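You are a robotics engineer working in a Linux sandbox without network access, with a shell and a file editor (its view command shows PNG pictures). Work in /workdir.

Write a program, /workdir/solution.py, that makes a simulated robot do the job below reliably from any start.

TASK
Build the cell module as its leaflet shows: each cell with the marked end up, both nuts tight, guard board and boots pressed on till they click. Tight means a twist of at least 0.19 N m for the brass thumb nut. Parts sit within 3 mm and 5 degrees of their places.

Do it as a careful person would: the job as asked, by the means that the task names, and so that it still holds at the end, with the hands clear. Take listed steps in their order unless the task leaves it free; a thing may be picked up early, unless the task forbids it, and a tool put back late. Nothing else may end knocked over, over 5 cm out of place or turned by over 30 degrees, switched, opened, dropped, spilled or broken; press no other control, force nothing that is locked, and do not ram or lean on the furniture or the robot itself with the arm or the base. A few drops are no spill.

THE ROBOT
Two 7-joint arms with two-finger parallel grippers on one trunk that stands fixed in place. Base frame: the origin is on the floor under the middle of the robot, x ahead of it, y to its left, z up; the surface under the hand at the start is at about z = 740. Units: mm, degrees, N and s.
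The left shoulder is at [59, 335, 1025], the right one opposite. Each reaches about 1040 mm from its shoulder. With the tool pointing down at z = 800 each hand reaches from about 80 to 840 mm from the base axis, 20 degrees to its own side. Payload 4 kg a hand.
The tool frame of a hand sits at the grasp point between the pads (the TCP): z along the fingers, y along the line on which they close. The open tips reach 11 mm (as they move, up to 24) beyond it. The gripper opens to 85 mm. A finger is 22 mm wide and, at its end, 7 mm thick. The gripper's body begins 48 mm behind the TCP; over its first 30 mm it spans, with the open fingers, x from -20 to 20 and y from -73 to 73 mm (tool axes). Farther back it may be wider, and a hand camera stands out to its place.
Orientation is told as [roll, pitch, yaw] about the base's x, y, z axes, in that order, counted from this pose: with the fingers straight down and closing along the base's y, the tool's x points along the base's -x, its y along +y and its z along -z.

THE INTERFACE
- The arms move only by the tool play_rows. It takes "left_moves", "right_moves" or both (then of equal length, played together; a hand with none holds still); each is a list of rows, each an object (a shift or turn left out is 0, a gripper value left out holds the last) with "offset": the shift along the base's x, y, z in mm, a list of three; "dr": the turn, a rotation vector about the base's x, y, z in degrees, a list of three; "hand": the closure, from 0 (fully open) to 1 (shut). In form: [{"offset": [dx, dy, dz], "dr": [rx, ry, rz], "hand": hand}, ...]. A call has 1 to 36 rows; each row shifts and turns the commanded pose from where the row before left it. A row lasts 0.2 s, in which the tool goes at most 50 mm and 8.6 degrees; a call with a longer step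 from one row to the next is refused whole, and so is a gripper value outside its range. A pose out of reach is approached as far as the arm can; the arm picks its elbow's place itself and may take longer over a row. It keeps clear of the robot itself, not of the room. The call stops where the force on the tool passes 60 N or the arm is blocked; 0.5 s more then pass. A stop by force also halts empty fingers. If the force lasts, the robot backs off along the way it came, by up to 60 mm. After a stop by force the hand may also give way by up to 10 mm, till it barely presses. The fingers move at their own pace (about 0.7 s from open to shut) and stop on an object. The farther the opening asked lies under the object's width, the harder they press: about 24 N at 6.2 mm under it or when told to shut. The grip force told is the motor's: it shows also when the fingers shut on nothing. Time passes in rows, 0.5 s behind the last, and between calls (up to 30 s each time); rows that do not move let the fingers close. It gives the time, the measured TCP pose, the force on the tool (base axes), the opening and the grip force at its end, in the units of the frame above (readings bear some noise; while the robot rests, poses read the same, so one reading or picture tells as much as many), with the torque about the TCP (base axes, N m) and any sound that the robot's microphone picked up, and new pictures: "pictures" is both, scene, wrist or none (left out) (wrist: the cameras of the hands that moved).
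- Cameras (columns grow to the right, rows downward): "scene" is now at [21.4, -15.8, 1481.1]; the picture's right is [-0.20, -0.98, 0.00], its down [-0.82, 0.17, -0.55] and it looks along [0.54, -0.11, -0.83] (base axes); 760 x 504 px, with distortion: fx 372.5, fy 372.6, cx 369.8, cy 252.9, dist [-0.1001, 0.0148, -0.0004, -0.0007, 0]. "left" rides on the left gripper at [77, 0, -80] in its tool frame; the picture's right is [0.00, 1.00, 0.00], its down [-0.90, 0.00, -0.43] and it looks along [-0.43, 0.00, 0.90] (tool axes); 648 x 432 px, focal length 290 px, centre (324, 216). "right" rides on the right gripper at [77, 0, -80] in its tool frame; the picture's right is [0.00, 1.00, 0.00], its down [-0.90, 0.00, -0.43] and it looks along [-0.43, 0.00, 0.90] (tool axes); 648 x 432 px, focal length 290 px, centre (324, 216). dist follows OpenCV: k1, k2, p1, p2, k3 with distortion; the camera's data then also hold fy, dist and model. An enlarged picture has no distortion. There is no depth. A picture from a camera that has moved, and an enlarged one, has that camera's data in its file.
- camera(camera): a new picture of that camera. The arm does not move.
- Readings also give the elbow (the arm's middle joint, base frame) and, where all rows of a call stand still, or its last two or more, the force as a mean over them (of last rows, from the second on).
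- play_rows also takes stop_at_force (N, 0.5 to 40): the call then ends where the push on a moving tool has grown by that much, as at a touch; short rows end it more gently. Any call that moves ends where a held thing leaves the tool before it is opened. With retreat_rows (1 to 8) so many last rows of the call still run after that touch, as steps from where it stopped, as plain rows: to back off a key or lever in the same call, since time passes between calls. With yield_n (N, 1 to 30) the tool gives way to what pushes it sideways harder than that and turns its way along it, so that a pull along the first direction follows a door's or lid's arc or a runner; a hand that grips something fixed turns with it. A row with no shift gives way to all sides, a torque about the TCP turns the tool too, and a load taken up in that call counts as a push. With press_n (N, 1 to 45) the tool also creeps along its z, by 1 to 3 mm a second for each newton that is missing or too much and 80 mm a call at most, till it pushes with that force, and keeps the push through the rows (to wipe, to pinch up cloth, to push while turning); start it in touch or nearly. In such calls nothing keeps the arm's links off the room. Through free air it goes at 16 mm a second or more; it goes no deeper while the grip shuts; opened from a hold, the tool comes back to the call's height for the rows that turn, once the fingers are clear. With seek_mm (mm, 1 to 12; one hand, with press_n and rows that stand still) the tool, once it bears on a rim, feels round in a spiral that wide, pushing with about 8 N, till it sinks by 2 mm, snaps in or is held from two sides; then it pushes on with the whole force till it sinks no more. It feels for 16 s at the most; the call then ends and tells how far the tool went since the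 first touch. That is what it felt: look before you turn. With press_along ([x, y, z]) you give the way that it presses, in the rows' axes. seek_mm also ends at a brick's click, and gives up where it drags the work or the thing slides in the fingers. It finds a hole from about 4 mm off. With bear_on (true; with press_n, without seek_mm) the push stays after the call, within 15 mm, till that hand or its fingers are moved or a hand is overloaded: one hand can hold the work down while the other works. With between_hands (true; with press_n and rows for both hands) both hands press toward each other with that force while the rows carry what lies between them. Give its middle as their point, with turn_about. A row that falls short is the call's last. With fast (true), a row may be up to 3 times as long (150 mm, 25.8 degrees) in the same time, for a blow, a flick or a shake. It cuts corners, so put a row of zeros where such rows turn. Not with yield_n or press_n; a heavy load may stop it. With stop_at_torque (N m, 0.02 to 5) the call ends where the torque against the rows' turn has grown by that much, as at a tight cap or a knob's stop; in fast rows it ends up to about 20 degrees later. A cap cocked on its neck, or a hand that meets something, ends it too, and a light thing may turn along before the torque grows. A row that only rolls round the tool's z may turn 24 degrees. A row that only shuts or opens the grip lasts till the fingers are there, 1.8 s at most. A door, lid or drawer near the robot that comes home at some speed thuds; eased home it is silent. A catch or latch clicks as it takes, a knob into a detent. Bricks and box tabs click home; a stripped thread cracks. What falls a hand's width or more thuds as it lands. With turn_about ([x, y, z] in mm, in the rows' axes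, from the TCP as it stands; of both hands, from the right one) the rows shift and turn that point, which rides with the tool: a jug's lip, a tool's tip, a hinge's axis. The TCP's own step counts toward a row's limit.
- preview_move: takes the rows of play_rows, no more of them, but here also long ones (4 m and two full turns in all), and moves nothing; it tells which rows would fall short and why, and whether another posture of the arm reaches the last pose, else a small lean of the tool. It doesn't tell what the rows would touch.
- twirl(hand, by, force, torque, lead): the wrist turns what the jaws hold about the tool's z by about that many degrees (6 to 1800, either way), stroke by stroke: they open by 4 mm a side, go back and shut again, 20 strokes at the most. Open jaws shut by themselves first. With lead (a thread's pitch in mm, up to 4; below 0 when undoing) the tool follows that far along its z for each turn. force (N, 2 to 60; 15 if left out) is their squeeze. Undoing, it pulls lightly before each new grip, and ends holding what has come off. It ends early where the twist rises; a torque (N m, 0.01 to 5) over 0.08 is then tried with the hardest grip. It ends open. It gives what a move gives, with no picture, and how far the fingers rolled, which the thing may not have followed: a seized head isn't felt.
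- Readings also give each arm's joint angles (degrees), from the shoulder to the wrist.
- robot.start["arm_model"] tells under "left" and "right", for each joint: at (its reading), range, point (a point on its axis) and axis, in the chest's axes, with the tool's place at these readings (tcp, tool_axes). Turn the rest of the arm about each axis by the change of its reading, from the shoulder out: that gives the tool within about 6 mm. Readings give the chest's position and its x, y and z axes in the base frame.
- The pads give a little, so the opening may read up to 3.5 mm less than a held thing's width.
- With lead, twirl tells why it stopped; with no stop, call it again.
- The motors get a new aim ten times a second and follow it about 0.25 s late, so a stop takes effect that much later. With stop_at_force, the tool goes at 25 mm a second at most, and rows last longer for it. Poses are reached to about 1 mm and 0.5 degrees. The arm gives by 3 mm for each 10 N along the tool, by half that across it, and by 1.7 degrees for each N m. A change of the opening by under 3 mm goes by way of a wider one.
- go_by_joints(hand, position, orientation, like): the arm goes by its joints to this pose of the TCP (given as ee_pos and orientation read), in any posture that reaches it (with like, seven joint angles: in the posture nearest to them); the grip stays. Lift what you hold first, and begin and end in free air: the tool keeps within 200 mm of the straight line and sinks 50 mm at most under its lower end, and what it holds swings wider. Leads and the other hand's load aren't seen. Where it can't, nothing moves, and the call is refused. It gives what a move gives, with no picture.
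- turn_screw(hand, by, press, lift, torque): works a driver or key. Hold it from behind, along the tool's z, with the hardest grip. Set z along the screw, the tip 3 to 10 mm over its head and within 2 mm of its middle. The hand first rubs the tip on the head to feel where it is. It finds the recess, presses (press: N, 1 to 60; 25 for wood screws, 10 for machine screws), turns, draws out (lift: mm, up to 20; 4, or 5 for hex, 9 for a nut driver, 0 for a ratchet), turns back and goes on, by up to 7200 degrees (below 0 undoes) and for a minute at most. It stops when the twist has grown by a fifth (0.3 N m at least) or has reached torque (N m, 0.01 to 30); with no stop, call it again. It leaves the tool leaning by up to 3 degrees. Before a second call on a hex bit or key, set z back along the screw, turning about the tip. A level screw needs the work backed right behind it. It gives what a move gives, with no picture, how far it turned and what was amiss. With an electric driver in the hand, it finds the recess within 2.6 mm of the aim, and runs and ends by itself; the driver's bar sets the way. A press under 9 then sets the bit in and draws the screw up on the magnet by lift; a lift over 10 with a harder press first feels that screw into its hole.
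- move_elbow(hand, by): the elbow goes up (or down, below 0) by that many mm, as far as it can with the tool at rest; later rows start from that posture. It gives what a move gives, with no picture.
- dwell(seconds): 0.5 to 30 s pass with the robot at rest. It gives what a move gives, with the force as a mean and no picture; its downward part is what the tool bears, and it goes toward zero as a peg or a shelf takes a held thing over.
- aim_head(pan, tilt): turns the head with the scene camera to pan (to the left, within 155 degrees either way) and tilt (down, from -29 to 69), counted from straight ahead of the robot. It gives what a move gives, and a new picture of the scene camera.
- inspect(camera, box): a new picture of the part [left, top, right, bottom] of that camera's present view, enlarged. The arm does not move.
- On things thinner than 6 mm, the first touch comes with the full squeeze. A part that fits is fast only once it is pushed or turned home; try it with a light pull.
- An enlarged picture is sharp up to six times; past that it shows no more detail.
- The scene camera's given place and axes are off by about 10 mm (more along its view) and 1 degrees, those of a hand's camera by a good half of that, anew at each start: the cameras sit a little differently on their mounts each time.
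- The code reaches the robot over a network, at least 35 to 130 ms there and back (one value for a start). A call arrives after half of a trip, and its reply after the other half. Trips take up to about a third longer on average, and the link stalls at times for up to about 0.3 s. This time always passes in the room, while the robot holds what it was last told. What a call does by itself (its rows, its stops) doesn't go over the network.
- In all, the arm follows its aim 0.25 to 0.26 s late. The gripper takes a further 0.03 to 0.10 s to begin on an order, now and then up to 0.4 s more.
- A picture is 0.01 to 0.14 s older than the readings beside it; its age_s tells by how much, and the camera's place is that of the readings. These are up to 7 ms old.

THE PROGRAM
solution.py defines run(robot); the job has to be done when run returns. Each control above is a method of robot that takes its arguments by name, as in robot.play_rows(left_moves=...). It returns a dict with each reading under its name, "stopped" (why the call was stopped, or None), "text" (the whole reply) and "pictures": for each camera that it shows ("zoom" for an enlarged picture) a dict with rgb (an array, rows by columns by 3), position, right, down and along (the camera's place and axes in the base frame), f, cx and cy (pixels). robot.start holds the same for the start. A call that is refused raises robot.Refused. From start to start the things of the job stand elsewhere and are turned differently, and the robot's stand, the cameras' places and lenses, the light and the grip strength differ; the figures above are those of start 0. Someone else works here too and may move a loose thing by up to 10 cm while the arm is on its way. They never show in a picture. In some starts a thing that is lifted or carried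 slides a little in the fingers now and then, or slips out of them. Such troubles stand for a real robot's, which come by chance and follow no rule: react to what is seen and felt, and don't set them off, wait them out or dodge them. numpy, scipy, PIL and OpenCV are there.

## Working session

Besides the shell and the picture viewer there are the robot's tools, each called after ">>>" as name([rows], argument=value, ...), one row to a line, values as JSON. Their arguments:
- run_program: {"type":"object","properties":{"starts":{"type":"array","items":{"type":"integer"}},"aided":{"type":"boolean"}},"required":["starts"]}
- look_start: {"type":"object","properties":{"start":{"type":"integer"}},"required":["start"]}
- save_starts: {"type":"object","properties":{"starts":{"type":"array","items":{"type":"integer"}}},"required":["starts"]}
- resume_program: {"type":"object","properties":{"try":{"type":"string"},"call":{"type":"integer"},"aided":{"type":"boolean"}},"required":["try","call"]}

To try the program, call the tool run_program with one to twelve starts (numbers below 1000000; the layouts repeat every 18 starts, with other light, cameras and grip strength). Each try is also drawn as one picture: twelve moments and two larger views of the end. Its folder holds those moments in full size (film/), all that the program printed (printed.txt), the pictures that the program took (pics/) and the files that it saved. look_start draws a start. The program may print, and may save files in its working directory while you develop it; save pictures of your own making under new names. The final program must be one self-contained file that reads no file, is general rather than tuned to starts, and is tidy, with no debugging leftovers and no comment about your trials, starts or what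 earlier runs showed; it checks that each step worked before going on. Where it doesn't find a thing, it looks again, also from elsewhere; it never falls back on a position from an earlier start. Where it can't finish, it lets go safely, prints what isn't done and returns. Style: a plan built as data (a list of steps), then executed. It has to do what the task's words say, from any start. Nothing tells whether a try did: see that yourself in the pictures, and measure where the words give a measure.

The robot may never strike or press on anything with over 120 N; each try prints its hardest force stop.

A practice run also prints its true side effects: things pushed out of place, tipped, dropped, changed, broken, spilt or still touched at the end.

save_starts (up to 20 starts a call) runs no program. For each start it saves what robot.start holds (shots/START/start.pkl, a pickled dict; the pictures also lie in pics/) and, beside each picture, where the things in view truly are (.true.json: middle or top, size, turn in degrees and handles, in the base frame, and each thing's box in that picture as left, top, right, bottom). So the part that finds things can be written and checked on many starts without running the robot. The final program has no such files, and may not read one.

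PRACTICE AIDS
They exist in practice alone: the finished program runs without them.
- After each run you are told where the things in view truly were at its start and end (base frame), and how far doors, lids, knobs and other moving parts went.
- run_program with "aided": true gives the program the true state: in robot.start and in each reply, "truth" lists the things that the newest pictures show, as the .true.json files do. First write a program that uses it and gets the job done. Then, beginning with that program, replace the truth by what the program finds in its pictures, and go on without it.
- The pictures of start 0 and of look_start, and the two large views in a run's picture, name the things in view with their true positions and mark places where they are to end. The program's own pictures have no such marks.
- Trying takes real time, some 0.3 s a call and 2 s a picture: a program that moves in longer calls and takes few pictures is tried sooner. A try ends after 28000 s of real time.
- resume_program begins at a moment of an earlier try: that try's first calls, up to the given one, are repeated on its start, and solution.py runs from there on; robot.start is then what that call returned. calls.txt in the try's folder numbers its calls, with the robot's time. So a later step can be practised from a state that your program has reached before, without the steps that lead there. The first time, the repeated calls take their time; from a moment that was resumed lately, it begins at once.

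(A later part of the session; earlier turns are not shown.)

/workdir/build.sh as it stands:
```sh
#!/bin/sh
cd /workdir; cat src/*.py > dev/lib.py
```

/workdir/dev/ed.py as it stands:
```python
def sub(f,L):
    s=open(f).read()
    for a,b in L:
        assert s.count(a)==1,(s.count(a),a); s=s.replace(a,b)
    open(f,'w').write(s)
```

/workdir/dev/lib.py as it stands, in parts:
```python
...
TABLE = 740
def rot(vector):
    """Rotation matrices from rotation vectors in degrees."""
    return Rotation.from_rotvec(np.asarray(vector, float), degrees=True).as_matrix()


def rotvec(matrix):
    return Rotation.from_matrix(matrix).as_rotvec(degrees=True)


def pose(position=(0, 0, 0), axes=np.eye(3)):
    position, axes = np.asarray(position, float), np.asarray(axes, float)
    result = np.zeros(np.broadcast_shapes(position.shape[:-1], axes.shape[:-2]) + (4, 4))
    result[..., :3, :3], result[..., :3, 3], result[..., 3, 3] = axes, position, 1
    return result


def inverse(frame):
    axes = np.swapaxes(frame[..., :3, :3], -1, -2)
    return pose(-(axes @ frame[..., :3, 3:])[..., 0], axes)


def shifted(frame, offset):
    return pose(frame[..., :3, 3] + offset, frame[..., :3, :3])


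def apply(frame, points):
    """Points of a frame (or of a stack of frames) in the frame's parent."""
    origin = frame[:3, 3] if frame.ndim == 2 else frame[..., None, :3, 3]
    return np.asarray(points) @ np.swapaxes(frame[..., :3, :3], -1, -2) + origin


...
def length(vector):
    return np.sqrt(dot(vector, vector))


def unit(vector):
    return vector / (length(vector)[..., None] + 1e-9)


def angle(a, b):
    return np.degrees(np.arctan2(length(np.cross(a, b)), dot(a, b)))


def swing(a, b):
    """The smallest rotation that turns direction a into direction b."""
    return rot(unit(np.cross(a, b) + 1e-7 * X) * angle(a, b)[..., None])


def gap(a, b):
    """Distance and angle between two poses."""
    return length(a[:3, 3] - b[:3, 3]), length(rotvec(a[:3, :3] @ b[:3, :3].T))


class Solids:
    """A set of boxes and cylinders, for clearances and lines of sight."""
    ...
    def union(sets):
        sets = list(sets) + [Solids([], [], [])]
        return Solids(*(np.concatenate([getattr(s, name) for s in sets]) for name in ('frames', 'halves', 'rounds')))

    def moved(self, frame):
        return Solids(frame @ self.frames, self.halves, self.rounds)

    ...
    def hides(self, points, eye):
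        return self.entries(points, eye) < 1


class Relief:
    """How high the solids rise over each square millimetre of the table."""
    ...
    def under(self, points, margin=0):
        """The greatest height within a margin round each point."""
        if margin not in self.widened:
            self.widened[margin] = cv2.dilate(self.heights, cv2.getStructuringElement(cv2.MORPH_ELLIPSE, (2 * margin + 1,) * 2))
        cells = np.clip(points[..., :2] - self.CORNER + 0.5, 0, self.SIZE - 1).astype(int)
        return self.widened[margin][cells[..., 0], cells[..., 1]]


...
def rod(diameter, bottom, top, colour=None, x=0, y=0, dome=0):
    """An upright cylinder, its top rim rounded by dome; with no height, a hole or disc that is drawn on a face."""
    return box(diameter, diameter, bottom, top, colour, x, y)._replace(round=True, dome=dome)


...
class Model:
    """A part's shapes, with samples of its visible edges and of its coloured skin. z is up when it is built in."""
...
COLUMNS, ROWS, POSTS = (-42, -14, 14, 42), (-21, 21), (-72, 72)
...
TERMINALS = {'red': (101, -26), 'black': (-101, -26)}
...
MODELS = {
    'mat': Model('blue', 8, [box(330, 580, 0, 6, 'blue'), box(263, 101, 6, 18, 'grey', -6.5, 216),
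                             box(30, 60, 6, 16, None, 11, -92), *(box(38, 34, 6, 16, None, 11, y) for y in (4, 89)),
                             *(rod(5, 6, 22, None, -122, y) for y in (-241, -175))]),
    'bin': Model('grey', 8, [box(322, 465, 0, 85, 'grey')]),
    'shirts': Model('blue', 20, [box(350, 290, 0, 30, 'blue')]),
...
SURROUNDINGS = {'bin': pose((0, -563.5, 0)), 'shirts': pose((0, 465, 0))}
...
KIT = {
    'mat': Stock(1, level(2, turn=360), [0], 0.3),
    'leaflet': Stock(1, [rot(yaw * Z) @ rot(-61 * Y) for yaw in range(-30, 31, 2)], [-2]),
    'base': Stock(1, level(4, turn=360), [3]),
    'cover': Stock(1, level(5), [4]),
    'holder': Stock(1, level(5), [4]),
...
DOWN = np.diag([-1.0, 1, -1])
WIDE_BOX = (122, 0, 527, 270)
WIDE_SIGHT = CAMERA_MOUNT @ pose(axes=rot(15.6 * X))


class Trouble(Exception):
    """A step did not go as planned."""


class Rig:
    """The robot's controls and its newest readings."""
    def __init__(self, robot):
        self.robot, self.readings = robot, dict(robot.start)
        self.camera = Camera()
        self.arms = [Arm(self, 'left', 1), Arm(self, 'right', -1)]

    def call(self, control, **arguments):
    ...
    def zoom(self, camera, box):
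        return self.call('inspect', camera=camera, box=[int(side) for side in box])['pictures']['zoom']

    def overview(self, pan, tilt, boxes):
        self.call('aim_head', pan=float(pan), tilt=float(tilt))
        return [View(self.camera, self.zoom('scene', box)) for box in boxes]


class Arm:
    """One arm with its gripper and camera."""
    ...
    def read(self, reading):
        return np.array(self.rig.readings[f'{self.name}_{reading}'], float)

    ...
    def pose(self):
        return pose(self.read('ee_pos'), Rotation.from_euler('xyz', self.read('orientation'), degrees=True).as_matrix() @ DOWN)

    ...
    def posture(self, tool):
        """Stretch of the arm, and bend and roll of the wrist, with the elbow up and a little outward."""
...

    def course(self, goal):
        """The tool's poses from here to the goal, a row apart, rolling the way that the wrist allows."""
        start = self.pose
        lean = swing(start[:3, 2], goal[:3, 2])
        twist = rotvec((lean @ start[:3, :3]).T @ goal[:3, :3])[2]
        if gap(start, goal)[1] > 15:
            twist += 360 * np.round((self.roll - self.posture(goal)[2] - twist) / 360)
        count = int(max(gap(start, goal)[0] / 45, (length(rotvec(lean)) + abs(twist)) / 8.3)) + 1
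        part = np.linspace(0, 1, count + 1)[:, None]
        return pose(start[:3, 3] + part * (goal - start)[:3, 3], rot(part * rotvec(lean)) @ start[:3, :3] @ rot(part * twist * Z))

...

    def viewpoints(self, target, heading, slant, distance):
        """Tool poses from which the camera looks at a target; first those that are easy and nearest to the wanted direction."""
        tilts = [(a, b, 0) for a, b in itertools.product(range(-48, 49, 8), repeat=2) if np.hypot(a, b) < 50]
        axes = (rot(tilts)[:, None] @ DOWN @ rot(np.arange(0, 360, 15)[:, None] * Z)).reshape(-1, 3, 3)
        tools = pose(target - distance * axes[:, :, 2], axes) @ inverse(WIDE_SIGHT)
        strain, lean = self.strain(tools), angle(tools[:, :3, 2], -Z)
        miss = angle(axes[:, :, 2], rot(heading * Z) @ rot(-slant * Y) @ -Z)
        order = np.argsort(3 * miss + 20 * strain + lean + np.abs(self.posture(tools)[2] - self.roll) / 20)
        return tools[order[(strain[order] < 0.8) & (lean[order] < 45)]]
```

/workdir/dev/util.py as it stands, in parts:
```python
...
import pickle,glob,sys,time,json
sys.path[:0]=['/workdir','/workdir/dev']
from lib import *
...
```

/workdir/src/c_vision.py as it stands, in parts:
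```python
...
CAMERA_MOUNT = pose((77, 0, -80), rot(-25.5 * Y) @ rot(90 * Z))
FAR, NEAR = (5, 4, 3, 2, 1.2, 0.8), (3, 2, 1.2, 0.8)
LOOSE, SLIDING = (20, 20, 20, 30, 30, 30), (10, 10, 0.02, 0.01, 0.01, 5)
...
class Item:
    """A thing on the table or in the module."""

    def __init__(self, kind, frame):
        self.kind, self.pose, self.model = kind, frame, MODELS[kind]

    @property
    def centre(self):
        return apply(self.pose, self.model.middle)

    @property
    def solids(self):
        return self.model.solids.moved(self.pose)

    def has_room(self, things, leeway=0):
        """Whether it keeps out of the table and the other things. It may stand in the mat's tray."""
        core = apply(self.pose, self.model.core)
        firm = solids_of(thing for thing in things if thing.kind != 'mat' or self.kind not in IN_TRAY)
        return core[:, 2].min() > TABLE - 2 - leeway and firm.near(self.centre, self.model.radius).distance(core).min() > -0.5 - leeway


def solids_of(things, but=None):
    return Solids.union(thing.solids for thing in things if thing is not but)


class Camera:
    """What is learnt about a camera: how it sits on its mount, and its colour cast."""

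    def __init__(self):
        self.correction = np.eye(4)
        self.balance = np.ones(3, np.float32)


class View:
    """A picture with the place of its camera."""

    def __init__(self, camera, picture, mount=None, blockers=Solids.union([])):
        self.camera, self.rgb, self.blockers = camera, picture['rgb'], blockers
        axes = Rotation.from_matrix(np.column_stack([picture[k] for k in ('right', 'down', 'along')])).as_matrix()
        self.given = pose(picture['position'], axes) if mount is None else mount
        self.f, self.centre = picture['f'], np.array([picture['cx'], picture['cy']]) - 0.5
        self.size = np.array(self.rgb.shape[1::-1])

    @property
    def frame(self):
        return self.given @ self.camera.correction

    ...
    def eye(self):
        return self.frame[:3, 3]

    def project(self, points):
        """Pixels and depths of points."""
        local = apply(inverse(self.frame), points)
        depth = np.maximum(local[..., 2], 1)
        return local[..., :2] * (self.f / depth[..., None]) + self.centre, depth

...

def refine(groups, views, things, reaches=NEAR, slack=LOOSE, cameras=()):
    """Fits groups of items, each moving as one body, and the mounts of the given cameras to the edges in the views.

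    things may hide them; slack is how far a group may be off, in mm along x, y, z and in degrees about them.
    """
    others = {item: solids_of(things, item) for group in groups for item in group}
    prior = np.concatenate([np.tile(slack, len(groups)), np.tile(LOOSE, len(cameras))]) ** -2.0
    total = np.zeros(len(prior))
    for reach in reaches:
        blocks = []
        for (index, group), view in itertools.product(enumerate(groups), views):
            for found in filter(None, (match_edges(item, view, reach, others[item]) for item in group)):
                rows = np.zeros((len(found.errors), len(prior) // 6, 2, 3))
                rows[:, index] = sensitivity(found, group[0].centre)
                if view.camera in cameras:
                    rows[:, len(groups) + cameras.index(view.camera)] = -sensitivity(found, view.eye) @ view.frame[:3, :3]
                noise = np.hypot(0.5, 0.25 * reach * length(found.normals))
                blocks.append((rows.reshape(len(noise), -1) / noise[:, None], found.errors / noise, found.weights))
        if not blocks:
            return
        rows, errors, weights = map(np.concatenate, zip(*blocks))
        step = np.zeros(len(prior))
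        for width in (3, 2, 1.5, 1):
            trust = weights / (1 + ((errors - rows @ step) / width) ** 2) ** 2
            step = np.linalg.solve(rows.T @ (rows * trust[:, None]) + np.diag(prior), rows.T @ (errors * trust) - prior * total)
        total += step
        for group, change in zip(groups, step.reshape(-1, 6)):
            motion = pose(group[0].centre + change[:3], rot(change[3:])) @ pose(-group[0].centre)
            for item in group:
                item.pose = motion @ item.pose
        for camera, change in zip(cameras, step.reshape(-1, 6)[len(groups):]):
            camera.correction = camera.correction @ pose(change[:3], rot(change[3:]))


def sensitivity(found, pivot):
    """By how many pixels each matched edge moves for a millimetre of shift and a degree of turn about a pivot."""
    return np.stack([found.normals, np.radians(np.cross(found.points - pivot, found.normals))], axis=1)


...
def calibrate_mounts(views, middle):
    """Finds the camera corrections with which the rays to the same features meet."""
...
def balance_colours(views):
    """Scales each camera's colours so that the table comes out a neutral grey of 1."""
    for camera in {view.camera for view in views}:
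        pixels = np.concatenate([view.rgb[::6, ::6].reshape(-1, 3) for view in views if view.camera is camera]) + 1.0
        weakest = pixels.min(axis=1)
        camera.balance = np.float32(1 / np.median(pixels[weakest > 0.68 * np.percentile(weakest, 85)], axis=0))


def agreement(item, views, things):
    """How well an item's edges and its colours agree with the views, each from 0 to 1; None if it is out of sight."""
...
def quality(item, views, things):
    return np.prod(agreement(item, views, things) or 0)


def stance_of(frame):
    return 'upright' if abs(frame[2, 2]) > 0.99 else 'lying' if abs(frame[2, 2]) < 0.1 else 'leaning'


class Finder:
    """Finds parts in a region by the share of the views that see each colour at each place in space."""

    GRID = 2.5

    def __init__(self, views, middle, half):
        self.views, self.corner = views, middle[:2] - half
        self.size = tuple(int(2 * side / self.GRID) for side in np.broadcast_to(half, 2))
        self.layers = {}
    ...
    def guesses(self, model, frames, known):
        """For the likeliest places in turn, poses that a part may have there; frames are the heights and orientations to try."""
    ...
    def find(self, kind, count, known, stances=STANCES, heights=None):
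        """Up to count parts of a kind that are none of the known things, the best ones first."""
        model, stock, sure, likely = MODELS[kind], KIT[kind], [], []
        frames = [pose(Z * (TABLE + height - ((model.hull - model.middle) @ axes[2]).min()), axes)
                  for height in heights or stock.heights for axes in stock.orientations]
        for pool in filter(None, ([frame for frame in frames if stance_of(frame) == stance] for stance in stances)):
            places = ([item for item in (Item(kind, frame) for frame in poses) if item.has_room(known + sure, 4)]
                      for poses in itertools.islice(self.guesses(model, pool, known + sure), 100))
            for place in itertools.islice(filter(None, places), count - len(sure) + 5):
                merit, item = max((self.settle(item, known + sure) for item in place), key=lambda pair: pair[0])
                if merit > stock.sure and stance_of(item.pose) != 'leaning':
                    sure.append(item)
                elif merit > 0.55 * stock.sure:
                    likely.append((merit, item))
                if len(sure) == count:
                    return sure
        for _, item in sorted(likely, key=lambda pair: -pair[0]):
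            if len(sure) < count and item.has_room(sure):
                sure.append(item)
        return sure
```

```bash
cd /workdir
python - <<'EOF'
import sys; sys.path.insert(0,'dev')
from ed import sub
sub('src/c_vision.py',[("def refine(groups, views, things, reaches=NEAR, slack=LOOSE, cameras=()):","def refine(groups, views, things, reaches=NEAR, slack=LOOSE, axes=np.eye(3), cameras=()):"),
("in mm along x, y, z and in degrees about them.","in mm along the three axes and in degrees about them."),
("rows[:, index] = sensitivity(found, group[0].centre)","rows[:, index] = sensitivity(found, group[0].centre) @ axes"),
("motion = pose(group[0].centre + change[:3], rot(change[3:]))","motion = pose(group[0].centre + axes @ change[:3], rot(axes @ change[3:]))"),
("""        frames = [pose(Z * (TABLE + height - ((model.hull - model.middle) @ axes[2]).min()), axes)
                  for height in heights or stock.heights for axes in stock.orientations]
""","""        frames = resting_frames(kind, heights)
"""),
("class Finder:",'''def resting_frames(kind, heights=None):
    """Heights of a part's middle, with the orientations in which it may be found."""
    model, stock = MODELS[kind], KIT[kind]
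    return [pose(Z * (TABLE + height - ((model.hull - model.middle) @ axes[2]).min()), axes)
            for height in heights or stock.heights for axes in stock.orientations]


class Finder:''')])
s=open('src/d_robot.py').read()
i=s.index("    def course(self"); j=s.index("    def viewpoints(")
s=s[:i]+'''    @property
    def outline(self):
        """Points all over the hand and what it holds, in the tool's frame."""
        load = [apply(self.in_hand, self.load.model.hull)] if self.load else []
        return np.vstack([gripper(round(self.opening)).hull, WRIST.hull, *load])

    def course(self, goal, stride=45):
        """The tool's poses from here to the goal, a row apart, rolling the way that the wrist allows."""
        start = self.pose
        lean = swing(start[:3, 2], goal[:3, 2])
        twist = rotvec((lean @ start[:3, :3]).T @ goal[:3, :3])[2]
        if gap(start, goal)[1] > 15:
            twist += 360 * np.round((self.roll - self.posture(goal)[2] - twist) / 360)
        count = int(max(gap(start, goal)[0] / stride, (length(rotvec(lean)) + abs(twist)) / 8.3)) + 1
        part = np.linspace(0, 1, count + 1)[:, None]
        return pose(start[:3, 3] + part * (goal - start)[:3, 3], rot(part * rotvec(lean)) @ start[:3, :3] @ rot(part * twist * Z))

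    def play(self, poses, opening=None, **options):
        """Plays the steps between the poses and returns the reply."""
        grip = {} if opening is None else {'hand': float(np.clip(1 - opening / 85, 0, 1))}
        rows = [{'offset': (b - a)[:3, 3].tolist(), 'dr': rotvec(b[:3, :3] @ a[:3, :3].T).tolist(), **grip}
                for a, b in zip(poses, poses[1:])]
        for first in range(0, len(rows), 36):
            reply = self.rig.call('play_rows', **{f'{self.name}_moves': rows[first:first + 36]}, **options)
            self.follow_load()
            if reply['stopped']:
                break
        return reply

    def follow_load(self):
        if self.load:
            self.load.pose = self.pose @ self.in_hand
            if self.opening < self.width - 6:
                lost, self.load = self.load, None
                raise Trouble(f'the {lost.kind} slipped out of the fingers')

    def follow(self, poses, opening=None):
        """Goes through free air along the poses and comes to rest at the last one."""
        for tolerance in (20, 4):
            stopped = self.play([*poses, poses[-1], poses[-1]], opening)['stopped']
            distance, turn = gap(self.pose, poses[-1])
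            if stopped or distance > tolerance or turn > tolerance:
                raise Trouble(f"the {self.name} arm fell short by {distance:.0f} mm ({stopped or 'out of reach'})")
            if distance < 4 and turn < 2:
                return
            poses = self.course(poses[-1])

    def move(self, goal, stride=45):
        self.follow(self.course(goal, stride))

    def feel(self, offset, force, stride=2):
        """Goes slowly by an offset; returns whether it met something on the way."""
        return bool(self.play(line(self.pose, offset, stride), stop_at_force=force)['stopped'])

    def set_fingers(self, opening):
        self.play([self.pose] * 4, opening)

    def take(self, item, width):
        """Shuts the fingers on an item."""
        self.set_fingers(width - 9)
        if not -4.5 < self.opening - width < 2:
            raise Trouble(f'the fingers did not get hold of the {item.kind}')
        self.load, self.width, self.in_hand = item, width, inverse(self.pose) @ item.pose

    def let_go(self):
        self.load = None
        self.set_fingers(self.width + RELEASE_PLAY)

    def view(self, points=None):
        """An enlarged picture that frames the points, or else all that lies ahead of the fingers."""
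        mount, box = self.pose @ CAMERA_MOUNT, WIDE_BOX
        if points is not None:
            local = apply(inverse(mount), points)
            pixels = np.clip(FOCAL * local[:, :2] / np.maximum(local[:, 2:], 1), -HALF_PICTURE, HALF_PICTURE)
            half = HALF_PICTURE * np.clip((np.ptp(pixels, axis=0) / HALF_PICTURE).max() / 2 + 0.15, 0.3, 1)
            middle = np.clip((pixels.min(axis=0) + pixels.max(axis=0)) / 2 + HALF_PICTURE, half, 2 * HALF_PICTURE - half)
            box = *(middle - half), *(middle + half)
        return View(self.camera, self.rig.zoom(self.name, box), mount, gripper(round(self.opening)).solids.moved(self.pose))

'''+s[j:]
open('src/d_robot.py','w').write(s)
sub('src/d_robot.py',[("WIDE_BOX = (122, 0, 527, 270)\n","FOCAL, HALF_PICTURE, WIDE_BOX = 290, np.array([324, 216]), (122, 0, 527, 270)\n"),
('''

class Trouble(''','''PICK_PLAY, RELEASE_PLAY = 10, 5
WRIST = Model(None, 7, [rod(82, -145, -97), rod(102, -360, -137), box(29, 40, -126, -80, None, -41.5),
                        box(41, 36, -121, -79, None, 82.5), box(38, 36, -131, -97, None, 54), box(49, 98, -175, -137, None, 56.5)])


def tip_reach(opening):
    """How far the finger tips reach beyond the TCP."""
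    return np.sqrt(57.15 ** 2 - (opening / 2 - 4.8) ** 2) - 33


@lru_cache
def gripper(opening):
    """The palm and the fingers with their links, in the tool's frame."""
    pad, tip = opening / 2, tip_reach(opening)
    elbow = min(57 + 0.6 * pad, 71)
    blocks = [(22, pad, pad + 7.5, tip - 38, tip), (15, pad + 7.5, pad + 14, tip - 38, tip - 6.5),
              (28, pad, pad + 21.5, tip - 55, tip - 38), (28, pad + 21.5, (pad + 31 + elbow) / 2, tip - 70, tip - 43),
              (39, (pad + 6) / 2, pad + 15, tip - 70, tip - 40), (39, 0, elbow, -100, min(tip - 70, -50))]
    return Model(None, 4, [box(across, outer - inner, back, front, None, 0, side * (inner + outer) / 2)
                           for across, inner, outer, back, front in blocks for side in (-1, 1)])


def line(start, offset, stride):
    """Poses from a start to an offset from it, at most a stride apart."""
    return shifted(start, np.linspace(0, 1, int(length(offset) / stride) + 2)[:, None] * offset)


class Trouble('''),
("        self.camera = Camera()\n        model =","        self.camera = Camera()\n        self.load = self.width = self.in_hand = None\n        model =")])
EOF
cat > src/e_bench.py <<'EOF'
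# ---------------------------------------------------------------- the bench

SURVEY = [(30, 170, -50, 25), (70, 60, 0, 25), (-230, 140, 20, 20), (-150, 30, 110, 25),
          (-180, 210, 200, 25), (80, 170, 160, 8), (40, 220, 80, 30)]
SCENE_TILES = [(x, y, x + 205, y + 136) for x in (175, 360) for y in (135, 255)]
LANDMARKS = ('mat', 'base', 'cover', 'holder', 'cell', 'plate', 'nut')
TALLEST_LOOSE = TABLE + 78


class Bench:
    """What is known to be on the table, and how the arms get about over it."""

    def __init__(self, rig):
        self.rig = rig
        self.things, self.module = [], []

    @property
    def base(self):
        return self.module[0]

    def loose(self, kind):
        return [thing for thing in self.things if thing.kind == kind and thing not in self.module]

    def missing(self, kind):
        return KIT[kind].count - sum(thing.kind == kind for thing in self.things)

    def relief(self, but=None):
        return Relief(solids_of(self.things, but))

    def travel(self, arm, goal, opening=None):
        """Takes an arm up, over everything and down to a pose, with the other arm out of the way."""
        for other in self.rig.arms:
            if other is not arm and goal is not arm.rest and gap(other.pose, other.rest)[0] > 30:
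                self.travel(other, other.rest)
        course = arm.course(goal)
        points = apply(course, arm.outline)
        lack = np.maximum(self.relief(arm.load).under(points, 30), TALLEST_LOOSE) + 12 - points[..., 2]
        course[:, 2, 3] = np.maximum(course[:, 2, 3], (course[:, 2, 3] + lack.max(axis=1)).max())
        rise, descent = (line(a, (b - a)[:3, 3], 35) for a, b in ((arm.pose, course[0]), (course[-1], goal)))
        arm.follow([*rise, *course, *descent], opening)

    def park(self):
        for arm in self.rig.arms:
            self.travel(arm, arm.rest)

    def tour(self, arm, sights, distance):
        """Views of targets, each from about the wanted heading and slant."""
        views = []
        for target, heading, slant in sights:
            tools = arm.viewpoints(target, heading, slant, distance)[:200]
            points = apply(tools, np.vstack([gripper(85).hull[::4], WRIST.hull]))
            clear = (points[..., 2] > np.maximum(self.relief().under(points, 15), TALLEST_LOOSE) + 12).all(axis=1)
            for tool in tools[clear][:1]:
                self.travel(arm, tool, 85)
                views.append(arm.view())
        return views

    def spot_mat(self):
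        """Roughly where the kit's mat lies."""
        for pan in (0, 25, -25):
            views = self.rig.overview(pan, 52, [(130, 90, 630, 422)])
            balance_colours(views)
            for poses in Finder(views, 620 * X, np.array([330, 560])).guesses(MODELS['mat'], resting_frames('mat')[::4], []):
                return poses[0][:3, 3]
        raise Trouble('the kit is not in sight')

    def survey_views(self, middle):
        """Pictures of the whole work place from the head and from both hands."""
        self.park()
        sight = middle - 70 * X - self.rig.head
        views = self.rig.overview(np.degrees(np.arctan2(sight[1], sight[0])), 90 - angle(sight, -Z), SCENE_TILES)
        for arm in self.rig.arms:
            views += self.tour(arm, [(middle + (x, y * arm.side, 15), heading * arm.side, slant) for x, y, heading, slant in SURVEY], 350)
        return views

    def first_survey(self):
        """Calibrates the cameras and finds everything."""
        self.park()
        self.middle = self.spot_mat()
        views = self.survey_views(self.middle)
        balance_colours(views)
        calibrate_mounts(views, self.middle)
        finder, landmarks = Finder(views, self.middle - 35 * X, np.array([355, 420])), []
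        for kind in LANDMARKS:
            landmarks += finder.find(kind, KIT[kind].count, landmarks, ['upright'])
        for _ in range(2):
            refine([[item] for item in landmarks], views, landmarks, cameras=self.rig.cameras)
        self.take_stock(views, self.middle - 35 * X, np.array([355, 420]))
        self.module = self.loose('base')
        for arm in self.rig.arms[::-1]:
            views += self.tour(arm, [(self.base.pose[:3, 3] + 20 * Z, heading * arm.side, 35) for heading in (0, -90, 180, 90)], 240)
        for _ in range(2):
            refine([[item] for item in self.things if item.kind in HOLDS or item is self.base], views, self.things, cameras=self.rig.cameras)

    def take_stock(self, views, middle, half):
        """Finds what is missing in a region."""
        finder = Finder(views, middle, half)
        for kind in filter(self.missing, KIT):
            found = finder.find(kind, self.missing(kind), self.things)
            if found and kind == 'mat':
                flat = pose((*found[0].pose[:2, 3], TABLE), swing(found[0].pose[:3, 2], Z) @ found[0].pose[:3, :3])
                found += [Item(name, flat @ place) for name, place in SURROUNDINGS.items()]
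                refine([[item] for item in found[1:]], views, found, FAR, SLIDING)
            self.things += found


EOF
cat > src/f_job.py <<'EOF'
# ---------------------------------------------------------------- grips

Hold = namedtuple('Hold', 'height heading width bites cost', defaults=[0])
HOLDS = {
    'sensor': [Hold(39, 0, 12, (8, 5))],
    'cell': [Hold(height, 0, 21, (10, 7)) for height in (60, 10)],
    'sleeve': [Hold(height, 0, 16, (8, 5, 3)) for height in (43, 7)],
    'holder': [Hold(6, 0, 72, (3.5, 2)), Hold(23, 90, 34, (6, 3), 40)],
    'plate': [Hold(1, 0, 56, (3, 1.2)), Hold(1, 90, 48, (3, 1.2), 3)],
    'cover': [Hold(22, 0, 54, (7, 4)), Hold(32, 90, 30, (3, 1), 40)],
    'nut': [Hold(9, 0, 25, (5, 3))],
    'board': [Hold(9, 0, 32, (5, 2)), Hold(9, 90, 56, (5, 2), 3)],
    'red boot': [Hold(12, 0, 18, (7, 4))],
    'black boot': [Hold(12, 0, 18, (7, 4))],
}
EITHER_WAY_UP = ('sleeve', 'plate')
ROOMS = ((1, -0.7, 30), (2, 1, 12), (4, 2, 4), (7, 2, 0))
Grip = namedtuple('Grip', 'tool width lean cost')
Choice = namedtuple('Choice', 'cost arm item width pick place')


@lru_cache
def grips(kind):
    """The ways to hold a part: the tool's pose in its frame, leaning about the line on which the fingers close."""
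    found = []
    for hold, lean in itertools.product(HOLDS[kind], range(-180, 180, 6)):
        axes, hand = rot(hold.heading * Z) @ rot(lean * Y) @ DOWN, Solids.union([gripper(hold.width + 2).solids, WRIST.solids])
        for rank, bite in enumerate(hold.bites):
            tool = pose(hold.height * Z + axes[:, 2] * (bite - tip_reach(hold.width)), axes)
            if hand.distance(apply(inverse(tool), MODELS[kind].hull)).min() > 0:
                found.append(Grip(tool, hold.width, lean, hold.cost + 5 * rank))
    return found


def symmetries(kind):
    """The turns that leave a part as it was."""
    model = MODELS[kind]
    spins = pose(axes=rot(np.arange(0, 360, 10 if model.round else 180)[:, None] * Z))
    return np.vstack([spins, spins @ model.flip]) if kind in EITHER_WAY_UP else spins


def way_out(tool):
    """The direction nearest to straight up that runs along the pads."""
    across = tool[..., :3, 1]
    return unit(Z - across * across[..., 2:])


def awkwardness(arm, tools, width, play, relief):
    """The cost of tool poses by posture, lean and the room round the hand; infinite where it cannot be."""
    strain, lean = arm.strain(tools), angle(tools[..., :3, 2], -Z)
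    crossing = np.maximum(-arm.side * tools[..., 1, 3], 0)
    cost, tightness = 25 * strain ** 2 + lean / 4 + (crossing / 80) ** 2, np.full(lean.shape, np.inf)
    outline = np.vstack([gripper(width).hull, gripper(width + play).hull, gripper(width + play).skin, WRIST.hull, WRIST.skin[::2]])
    for index in zip(*np.nonzero((strain < 1) & (lean < 62) & (np.abs(tools[..., 2, 1]) < 0.6) & (crossing < 280))):
        points = apply(tools[index], outline)
        if abs(tools[index][2, 1]) > 0.1:
            points = np.vstack([points + way_out(tools[index]) * lift for lift in (0, 20, 45)])
        for margin, headroom, penalty in ROOMS:
            if (points[:, 2] - relief.under(points, margin)).min() < headroom:
                break
            tightness[index] = penalty
    return cost + tightness


# ---------------------------------------------------------------- the job

Step = namedtuple('Step', 'name kind seat entry finish')


class Builder:
    """Carries out the steps of the plan."""

    def __init__(self, robot):
        self.rig = Rig(robot)
        self.bench = Bench(self.rig)

    def choose(self, items, goal, straight=False):
        """The easiest way to take one of the items to a goal, or None."""
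        choices = []
        for arm, item in itertools.product(self.rig.arms, items):
            ways = [grip for grip in grips(item.kind) if not (straight and grip.lean)]
            tools = symmetries(item.kind) @ np.array([grip.tool for grip in ways])[:, None]
            relief = self.bench.relief(item)
            for grip, turns in zip(ways, tools):
                if angle((goal @ turns)[:, :3, 2], -Z).min() > 62:
                    continue
                picks = awkwardness(arm, item.pose @ turns, grip.width, PICK_PLAY, relief)
                if picks.min() + grip.cost < min([choice.cost for choice in choices], default=np.inf):
                    places = awkwardness(arm, goal @ turns, grip.width, RELEASE_PLAY, relief)
                    choices.append(Choice(grip.cost + picks.min() + places.min(), arm, item, grip.width, turns[picks.argmin()], turns[places.argmin()]))
        return min((choice for choice in choices if choice.cost < np.inf), key=lambda choice: choice.cost, default=None)

    def pick(self, choice):
        """Looks once more from close by, grips the part and lifts it."""
        bench, arm, item = self.bench, choice.arm, choice.item
        tool = item.pose @ choice.pick
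        up = way_out(tool)
        bench.travel(arm, shifted(tool, 55 * up), choice.width + PICK_PLAY)
        views = [arm.view(apply(item.pose, item.model.hull))]
        refine([[item]], views, bench.things, FAR, (10, 10, 0.02, 0.01, 0.01, 0.01 if item.model.round and stance_of(item.pose) == 'upright' else 5))
        if quality(item, views, bench.things) < 0.25:
            raise Trouble(f'the {item.kind} is no longer where it was')
        tool = item.pose @ choice.pick
        arm.move(shifted(tool, 28 * up))
        if arm.feel((tool - arm.pose)[:3, 3], 6, 5):
            raise Trouble(f'the fingers met something on the way to the {item.kind}')
        item.pose = tool @ inverse(choice.place)
        arm.take(item, choice.width)
        arm.move(shifted(arm.pose, 25 * Z), 10)

    def measure(self, arm):
        """Fits the held part and the module to one picture."""
        bench, item = self.bench, arm.load
        views = [arm.view(apply(item.pose, item.model.hull)), arm.view(apply(bench.base.pose, bench.base.model.hull))]
        refine([[item]], views[:1], bench.things, FAR, (1, 1, 1, 0.5, 1, 0.5), arm.pose[:3, :3])
        arm.in_hand = inverse(arm.pose) @ item.pose
        refine([bench.module], views[1:], bench.things, NEAR, SLIDING)
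        return views

    def fit(self, step):
        bench = self.bench
        choice = self.choose(bench.loose(step.kind), bench.base.pose @ shifted(step.seat, SHORT.get(step.kind, 0) * Z), step.kind == 'nut')
        if choice is None:
            raise Trouble(f'there is no way to grip the {step.kind}')
        arm, item = choice.arm, choice.item
        self.pick(choice)

        def tool_at(height):
            return bench.base.pose @ shifted(step.seat, height * Z) @ inverse(arm.in_hand)

        hover = max(step.entry + 16, 45)
        bench.travel(arm, tool_at(hover))
        self.measure(arm)
        for height in (9, 4):
            arm.move(tool_at(step.entry + height), 15)
        getattr(self, step.finish)(arm, step)
        arm.let_go()
        arm.move(shifted(arm.pose, 60 * bench.base.pose[:3, 2]), 15)
        item.pose = bench.base.pose @ step.seat
        self.check(arm, item, step)
        bench.module.append(item)

    def height(self, arm, step):
        """How far the held part is above its seat."""
        return (inverse(self.bench.base.pose) @ arm.load.pose - step.seat)[2, 3]

    def set_in(self, arm, step):
        down = -self.bench.base.pose[:3, 2]
        short = SHORT.get(step.kind, -2)
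        if not arm.feel(down * 10, 6) and not arm.feel(down * max(self.height(arm, step) - short - 8, 0), 6, 5):
            arm.feel(down * (self.height(arm, step) - short), 6)
        if self.height(arm, step) > short + 4:
            raise Trouble(f'the {step.kind} does not go in')

    def check(self, arm, item, step):
        bench = self.bench
        views = [arm.view(apply(bench.base.pose, bench.base.model.hull))]
        refine([bench.module], views, bench.things, NEAR, SLIDING)
        return views


SHORT = {'plate': 3.5}
PLAN = [
    Step('temperature sensor', 'sensor', pose((0, 0, 10)), 22, 'set_in'),
    *(Step('cell with + up', 'cell', pose((x, y, 10)), 22, 'set_in') for x in (-42, 14) for y in ROWS),
    *(Step('cell with - up', 'cell', pose((x, y, 10)) @ MODELS['cell'].flip, 22, 'set_in') for x in (-14, 42) for y in ROWS),
    *(Step('spacer sleeve', 'sleeve', pose((x, 0, 10)), 100, 'set_in') for x in POSTS),
    Step('upper holder', 'holder', pose((0, 0, 60)), 50, 'set_in'),
    *(Step('bus plate', 'plate', pose((x, 0, 80)), 9, 'set_in') for x in (-28, 28)),
    Step('clamp cover', 'cover', pose((0, 0, 72)), 38, 'set_in'),
    *(Step('thumb nut', 'nut', pose((x, 0, 98)), 12, 'screw_on') for x in POSTS),
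    Step('guard board', 'board', pose((0, 0, 99)), 8, 'press_on'),
    *(Step(f'{colour} boot', f'{colour} boot', pose((*at, 14)), 16, 'press_on') for colour, at in TERMINALS.items()),
]
EOF
python - <<'EOF'
import sys; sys.path.insert(0,'/workdir/dev')
from ed import sub
sub('/workdir/src/d_robot.py',[("        self.camera = Camera()\n        self.arms = [Arm(self, 'left', 1), Arm(self, 'right', -1)]\n",
"        self.head, self.camera = np.add(self.readings['chest position'], (20, 0, 455)), Camera()\n        self.arms = [Arm(self, 'left', 1), Arm(self, 'right', -1)]\n        self.cameras = [self.camera, *(arm.camera for arm in self.arms)]\n")])
EOF
cat > dev/harness.py <<'EOF'

# ======== development harness ========
import pickle, sys, os, time, traceback, glob
np.set_printoptions(suppress=True, precision=2, linewidth=220)
LOG = dict(n=0, pic=0, t0=time.time(), out=None, B=None)
def log(*a):
    print(*a, file=LOG['out'], flush=True)
def yawtilt(p): return np.array([*np.degrees(np.arcsin(p[:2, 2].clip(-1, 1))), np.degrees(np.arctan2(p[1, 0], p[0, 0]))])
def draw(view, items, others=None, gamma=.75):
    im = (255 * (view.rgb[:, :, ::-1] / 255.) ** gamma).astype(np.uint8).copy()
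    for it in items:
        l, f = it.model.outline(apply(inverse(it.pose), view.eye)); P = apply(it.pose, l)[f]
        P = P[~Solids.union([it.solids, view.blockers, solids_of(others or [], it)]).hides(P + unit(view.eye - P) * np.minimum(it.model.limbs[f], 3)[:, None], view.eye)]
        for u in view.project(P)[0]:
            if abs(u).max() < 5000: cv2.circle(im, (int(u[0] * 16), int(u[1] * 16)), 14, (255, 0, 255), -1, cv2.LINE_AA, 4)
    return im
_call = Rig.call
def call(self, control, **kw):
    LOG['n'] += 1
    r = _call(self, control, **kw)
    if control in ('play_rows', 'twirl', 'dwell', 'go_by_joints', 'move_elbow'):
        h = kw.get('hand') or ('left' if 'left_moves' in kw else 'right'); a = self.arms[h == 'right']
        rows = kw.get(h + '_moves', []); B = LOG['B']; rel = ''
        if B and B.bench.module and a.load:
            p = inverse(B.bench.base.pose) @ a.pose @ a.in_hand; rel = f"load {p[:3, 3]} {yawtilt(p).round(1)}"
        snd = {k: v for k, v in r.items() if k not in KNOWN and not k.startswith(('left_', 'right_'))}
        log(f"  #{LOG['n']} t{r['time']:.0f} {h[0]} {control if not rows else len(rows)}", np.sum([x['offset'] for x in rows], 0).round(1) if rows else '', {k: v for k, v in kw.items() if 'moves' not in k and k not in ('hand', 'press_along')} or '',
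            'F', a.read('ft_force'), f"w{a.opening:.1f}", rel, ('STOP ' + str(r['stopped'])) if r['stopped'] else '', snd or '')
    return r
KNOWN = {'time', 'stopped', 'text', 'pictures', 'truth', 'chest position', 'chest axes', 'head pan, tilt'}
Rig.call = call
_refine = refine
def refine(groups, views, things, *a, **k):
    caller = sys._getframe(1).f_code.co_name
    before = [g[0].pose for g in groups]
    _refine(groups, views, things, *a, **k)
    if caller != 'settle' and len(groups) == 1:
        it = groups[0][0]; LOG['pic'] += 1
        d = it.pose[:3, :3] @ before[0][:3, :3].T
        log(f"  fit{LOG['pic']} {caller} {it.kind} at {it.centre.round(1)} moved {it.centre - apply(before[0], it.model.middle)} {rotvec(d)} agree {np.array(agreement(it, views, things) or 0)}")
        cv2.imwrite(f"fit{LOG['pic']:03d}.jpg", draw(views[0], groups[0], things), [1, 85])
        if os.path.exists('/workdir/dev/KEEP'):
            pickle.dump(dict(views=[dict(rgb=v.rgb, given=v.frame, f=v.f, centre=v.centre, balance=v.camera.balance, blockers=(v.blockers.frames, v.blockers.halves, v.blockers.rounds)) for v in views],
                         things=[(t.kind, t.pose) for t in things], group=[things.index(t) for t in groups[0] if t in things], before=before[0]), open(f"fit{LOG['pic']:03d}.pkl", 'wb'))
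def save_state(B, index):
    b = B.bench
    pickle.dump(dict(index=index, things=[(t.kind, t.pose) for t in b.things], module=[b.things.index(t) for t in b.module], middle=b.middle, model=B.rig.readings['arm_model'],
                     cams=[(c.correction, c.balance) for c in B.rig.cameras], n=LOG['n'], time=B.rig.readings['time'], at=[a.pose for a in B.rig.arms]), open(f'state{index:02d}.pkl', 'wb'))
    log(f"STATE {index} call {LOG['n']} real {time.time() - LOG['t0']:.0f}s cpu {time.process_time():.0f}s")
def begin(robot):
    LOG['out'] = open('out.txt', 'w'); cv2.setNumThreads(1)
    if robot.start['time'] < 1:
        B = LOG['B'] = Builder(robot)
        return B, None
    here = np.array([robot.start['left_ee_pos'], robot.start['right_ee_pos']])
    S = [(pickle.load(open(f, 'rb')), f) for f in glob.glob('/workdir/runs/*/state*.pkl')]
    s, f = min(S, key=lambda sf: np.abs(np.array(sf[0]['at'])[:, :3, 3] - here).sum() + abs(sf[0]['time'] - robot.start['time']))
    log('resumed from', f, s['time'], robot.start['time'], np.array(s['at'])[:, :3, 3] - here)
    robot.start.setdefault('arm_model', s['model'])
    B = LOG['B'] = Builder(robot); b = B.bench
    b.things = [Item(*t) for t in s['things']]; b.module = [b.things[i] for i in s['module']]; b.middle = s['middle']; LOG['n'] = s['n']
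    for c, (corr, bal) in zip(B.rig.cameras, s['cams']): c.correction, c.balance = corr, bal
    return B, s['index']
EOF
cat > dev/x_run.py <<'EOF'
def run(robot):
    B, first = begin(robot)
    try:
        if first is None:
            B.bench.first_survey(); first = 0
            for t in B.bench.things: log(t.kind, t.centre, yawtilt(t.pose))
            for c in B.rig.cameras: log(c.correction[:3, 3], rotvec(c.correction[:3, :3]))
        for index in range(first, 15):
            save_state(B, index); log('STEP', index, PLAN[index].name)
            B.fit(PLAN[index])
        save_state(B, 15)
    except Exception:
        log(traceback.format_exc())
EOF
cat > mk.sh <<'EOF'
#!/bin/sh
# mk.sh [x_file]: development build of solution.py
cd /workdir && ./build.sh && cat dev/lib.py dev/harness.py dev/${1:-x_run}.py > solution.py && python -c "import ast;ast.parse(open('solution.py').read())"
EOF
chmod +x mk.sh; ./mk.sh
cat > dev/t.py <<'EOF'
from util import *
import pickle
class R: start=pickle.load(open('/workdir/shots/15/start.pkl','rb'))
B=Builder(R)
for s in map(int,sys.argv[1:]):
    B.bench.things=[Item(*k) for k in pickle.load(open(f'/workdir/dev/cache/items{s}.pkl','rb'))]; B.bench.module=[]; B.bench.module=B.bench.loose('base'); b=B.bench
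    print('---',s)
    for st in PLAN:
        t0=time.time(); goal=b.base.pose@shifted(st.seat,SHORT.get(st.kind,0)*Z)
        c=B.choose(b.loose(st.kind),goal,st.kind=='nut')
        if c is None: print(st.name,'NONE'); it=b.loose(st.kind)[0]
        else:
            it=c.item; print(st.name,f'{time.time()-t0:.1f}s',c.arm.name,round(c.cost,1),c.width,'lean',round(angle((it.pose@c.pick)[:3,2],-Z)),round(angle((goal@c.place)[:3,2],-Z)),it.centre.round())
        it.pose=b.base.pose@st.seat; b.module.append(it)
EOF
cd dev; ulimit -v 2500000; timeout 500 python t.py 24 31 35
```

```text
--- 24
temperature sensor 0.8s left 10.5 12 lean 20 18 [834. 201. 764.]
cell with + up 6.9s right 1.6 21 lean 1 0 [385.  97. 775.]
cell with + up 5.1s left 1.5 21 lean 0 0 [563. 100. 781.]
cell with + up 3.7s left 0.6 21 lean 1 0 [616. 101. 781.]
cell with + up 2.6s left 0.5 21 lean 1 0 [615. 155. 781.]
cell with - up 5.1s left 1.1 21 lean 1 0 [510. 100. 781.]
cell with - up 4.0s left 7.2 21 lean 4 6 [670. 101. 780.]
cell with - up 2.5s left 2.9 21 lean 5 6 [564. 155. 781.]
cell with - up 1.1s left 4.3 21 lean 1 0 [668. 155. 781.]
spacer sleeve 6.0s right 12.1 16 lean 0 0 [ 625. -391.  765.]
spacer sleeve 3.7s right 9.5 16 lean 1 0 [ 423. -256.  765.]
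upper holder 0.6s right 52.2 72 lean 12 12 [737. -35. 760.]
bus plate 1.2s right 5.2 56 lean 0 0 [635.   0. 757.]
bus plate 0.5s right 5.3 56 lean 1 0 [635. -85. 757.]
clamp cover 0.6s right 3.3 54 lean 6 6 [ 739. -235.  763.]
thumb nut 0.6s right 0.6 25 lean 2 0 [ 545. -374.  753.]
thumb nut 0.3s right 0.7 25 lean 2 0 [ 527. -254.  753.]
guard board 0.4s right 35.8 32 lean 3 0 [ 636. -182.  759.]
red boot 0.8s right 11.7 18 lean 11 12 [ 654. -291.  755.]
black boot 0.5s right 21.1 18 lean 12 12 [ 710. -375.  755.]
--- 31
temperature sensor 0.6s left 11.0 12 lean 19 16 [805.  74. 763.]
cell with + up 6.4s left 0.5 21 lean 0 2 [563. 200. 781.]
cell with + up 5.3s right 0.6 21 lean 0 2 [599. -68. 781.]
cell with + up 3.9s left 0.6 21 lean 1 2 [615. 255. 781.]
cell with + up 2.6s right 3.9 21 lean 0 2 [281. 145. 775.]
cell with - up 4.6s left 0.5 21 lean 0 2 [563. 255. 781.]
cell with - up 3.6s left 4.9 21 lean 1 2 [510. 200. 781.]
cell with - up 2.3s left 2.3 21 lean 5 4 [670. 200. 780.]
cell with - up 1.3s left 13.3 21 lean 1 2 [669. 256. 781.]
spacer sleeve 4.9s right 6.4 16 lean 6 4 [ 466. -251.  771.]
spacer sleeve 1.8s right 14.6 16 lean 6 4 [ 679. -293.  765.]
upper holder 0.4s left 35.5 72 lean 6 8 [737.  65. 760.]
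bus plate 1.1s left 5.7 56 lean 1 2 [635.  15. 757.]
bus plate 0.6s left 5.9 56 lean 1 2 [635. 100. 757.]
clamp cover 0.5s right 8.2 54 lean 6 4 [ 737. -150.  764.]
thumb nut 0.8s right 0.9 25 lean 2 2 [ 550. -192.  753.]
thumb nut NONE
guard board 0.4s right 1.0 32 lean 2 2 [ 640. -147.  757.]
red boot NONE
black boot 0.8s right 14.9 18 lean 12 10 [ 638. -223.  754.]
--- 35
temperature sensor 0.8s left 3.3 12 lean 7 6 [725. 109. 769.]
cell with + up 5.4s left 0.7 21 lean 1 2 [561. 231. 781.]
cell with + up 3.9s left 1.5 21 lean 1 2 [715. 205. 781.]
cell with + up 3.6s right 2.7 21 lean 6 4 [667.  11. 781.]
cell with + up 2.5s left 3.0 21 lean 6 4 [683.  54. 781.]
cell with - up 4.0s left 0.7 21 lean 0 2 [609. 150. 780.]
cell with - up 2.6s left 4.6 21 lean 1 2 [662. 206. 781.]
cell with - up 1.6s left 11.3 21 lean 5 8 [768. 206. 781.]
cell with - up 0.9s left 11.6 21 lean 14 14 [769. 150. 781.]
spacer sleeve 5.5s right 12.6 16 lean 0 2 [ 665. -237.  771.]
spacer sleeve 2.3s right 12.4 16 lean 17 16 [ 491. -320.  765.]
upper holder 0.4s left 90.4 34 lean 30 31 [837.  15. 761.]
bus plate 1.2s left 42.2 56 lean 6 4 [735.  50. 758.]
bus plate 0.6s right 53.1 56 lean 18 16 [735. -35. 758.]
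clamp cover 0.3s right 54.9 30 lean 19 19 [ 837. -199.  764.]
thumb nut 0.6s right 1.1 25 lean 2 2 [668. -90. 753.]
thumb nut 0.3s right 1.2 25 lean 3 2 [ 621. -209.  753.]
guard board NONE
red boot 0.6s right 18.0 18 lean 14 10 [ 758. -328.  755.]
black boot 0.7s right 24.0 18 lean 13 14 [ 774. -251.  755.]
```

```bash
cd /workdir && touch dev/KEEP && ./mk.sh
```

```text
(no output)
```

>>> run_program(starts=[15], aided=true)

```text
start 15: the program ran to its end; ended at 312 s after 139 calls; force stops 0; side effects: cm cell0 is still touched; picture: runs/013_start15/film.png
truly, at the start (base frame, mm): module base middle [575.0, 10.0, 801.0], turned -90.0 degrees; temperature sensor middle [829.0, 202.0, 769.0], turned -163.0 degrees; teal cell middle [363.0, 204.0, 775.0], turned 114.0 degrees; teal cell middle [666.0, 200.0, 781.0], turned 137.0 degrees; teal cell middle [560.0, 200.0, 781.0], turned -176.0 degrees; teal cell middle [719.0, 255.0, 781.0], turned -129.0 degrees; teal cell middle [592.0, 156.0, 781.0], turned -3.0 degrees; teal cell middle [666.0, 255.0, 781.0], turned -35.0 degrees; teal cell middle [613.0, 255.0, 781.0], turned 12.0 degrees; teal cell middle [719.0, 200.0, 781.0], turned 59.0 degrees; spacer sleeve middle [596.0, -222.0, 771.0], turned 21.0 degrees; spacer sleeve middle [493.0, -204.0, 765.0], turned 36.0 degrees; upper cell holder middle [787.0, 65.0, 760.0], turned -90.0 degrees; copper bus plate middle [685.0, 100.0, 757.0], turned -90.0 degrees; copper bus plate middle [685.0, 15.0, 757.0], turned -90.0 degrees; clamp cover middle [787.0, -150.0, 764.0], turned -90.0 degrees
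truly, at the end (base frame, mm): module base middle [575.0, 10.0, 801.0], turned -90.0 degrees; temperature sensor middle [575.0, 10.0, 781.0], turned -101.0 degrees; teal cell middle [596.0, -4.0, 813.0], turned 167.0 degrees; teal cell middle [554.0, 52.0, 793.0], turned -47.0 degrees; teal cell middle [560.0, 200.0, 781.0], turned -176.0 degrees; teal cell middle [719.0, 255.0, 781.0], turned -129.0 degrees; teal cell middle [596.0, 52.0, 793.0], turned 117.0 degrees; teal cell middle [554.0, -4.0, 793.0], turned 149.0 degrees; teal cell middle [613.0, 255.0, 781.0], turned 12.0 degrees; teal cell middle [719.0, 200.0, 781.0], turned 59.0 degrees; spacer sleeve middle [596.0, -222.0, 771.0], turned 21.0 degrees; spacer sleeve middle [493.0, -204.0, 765.0], turned 36.0 degrees; upper cell holder middle [787.0, 65.0, 760.0], turned -90.0 degrees; copper bus plate middle [685.0, 100.0, 757.0], turned -90.0 degrees; copper bus plate middle [685.0, 15.0, 757.0], turned -90.0 degrees; clamp cover middle [787.0, -150.0, 764.0], turned -90.0 degrees
```

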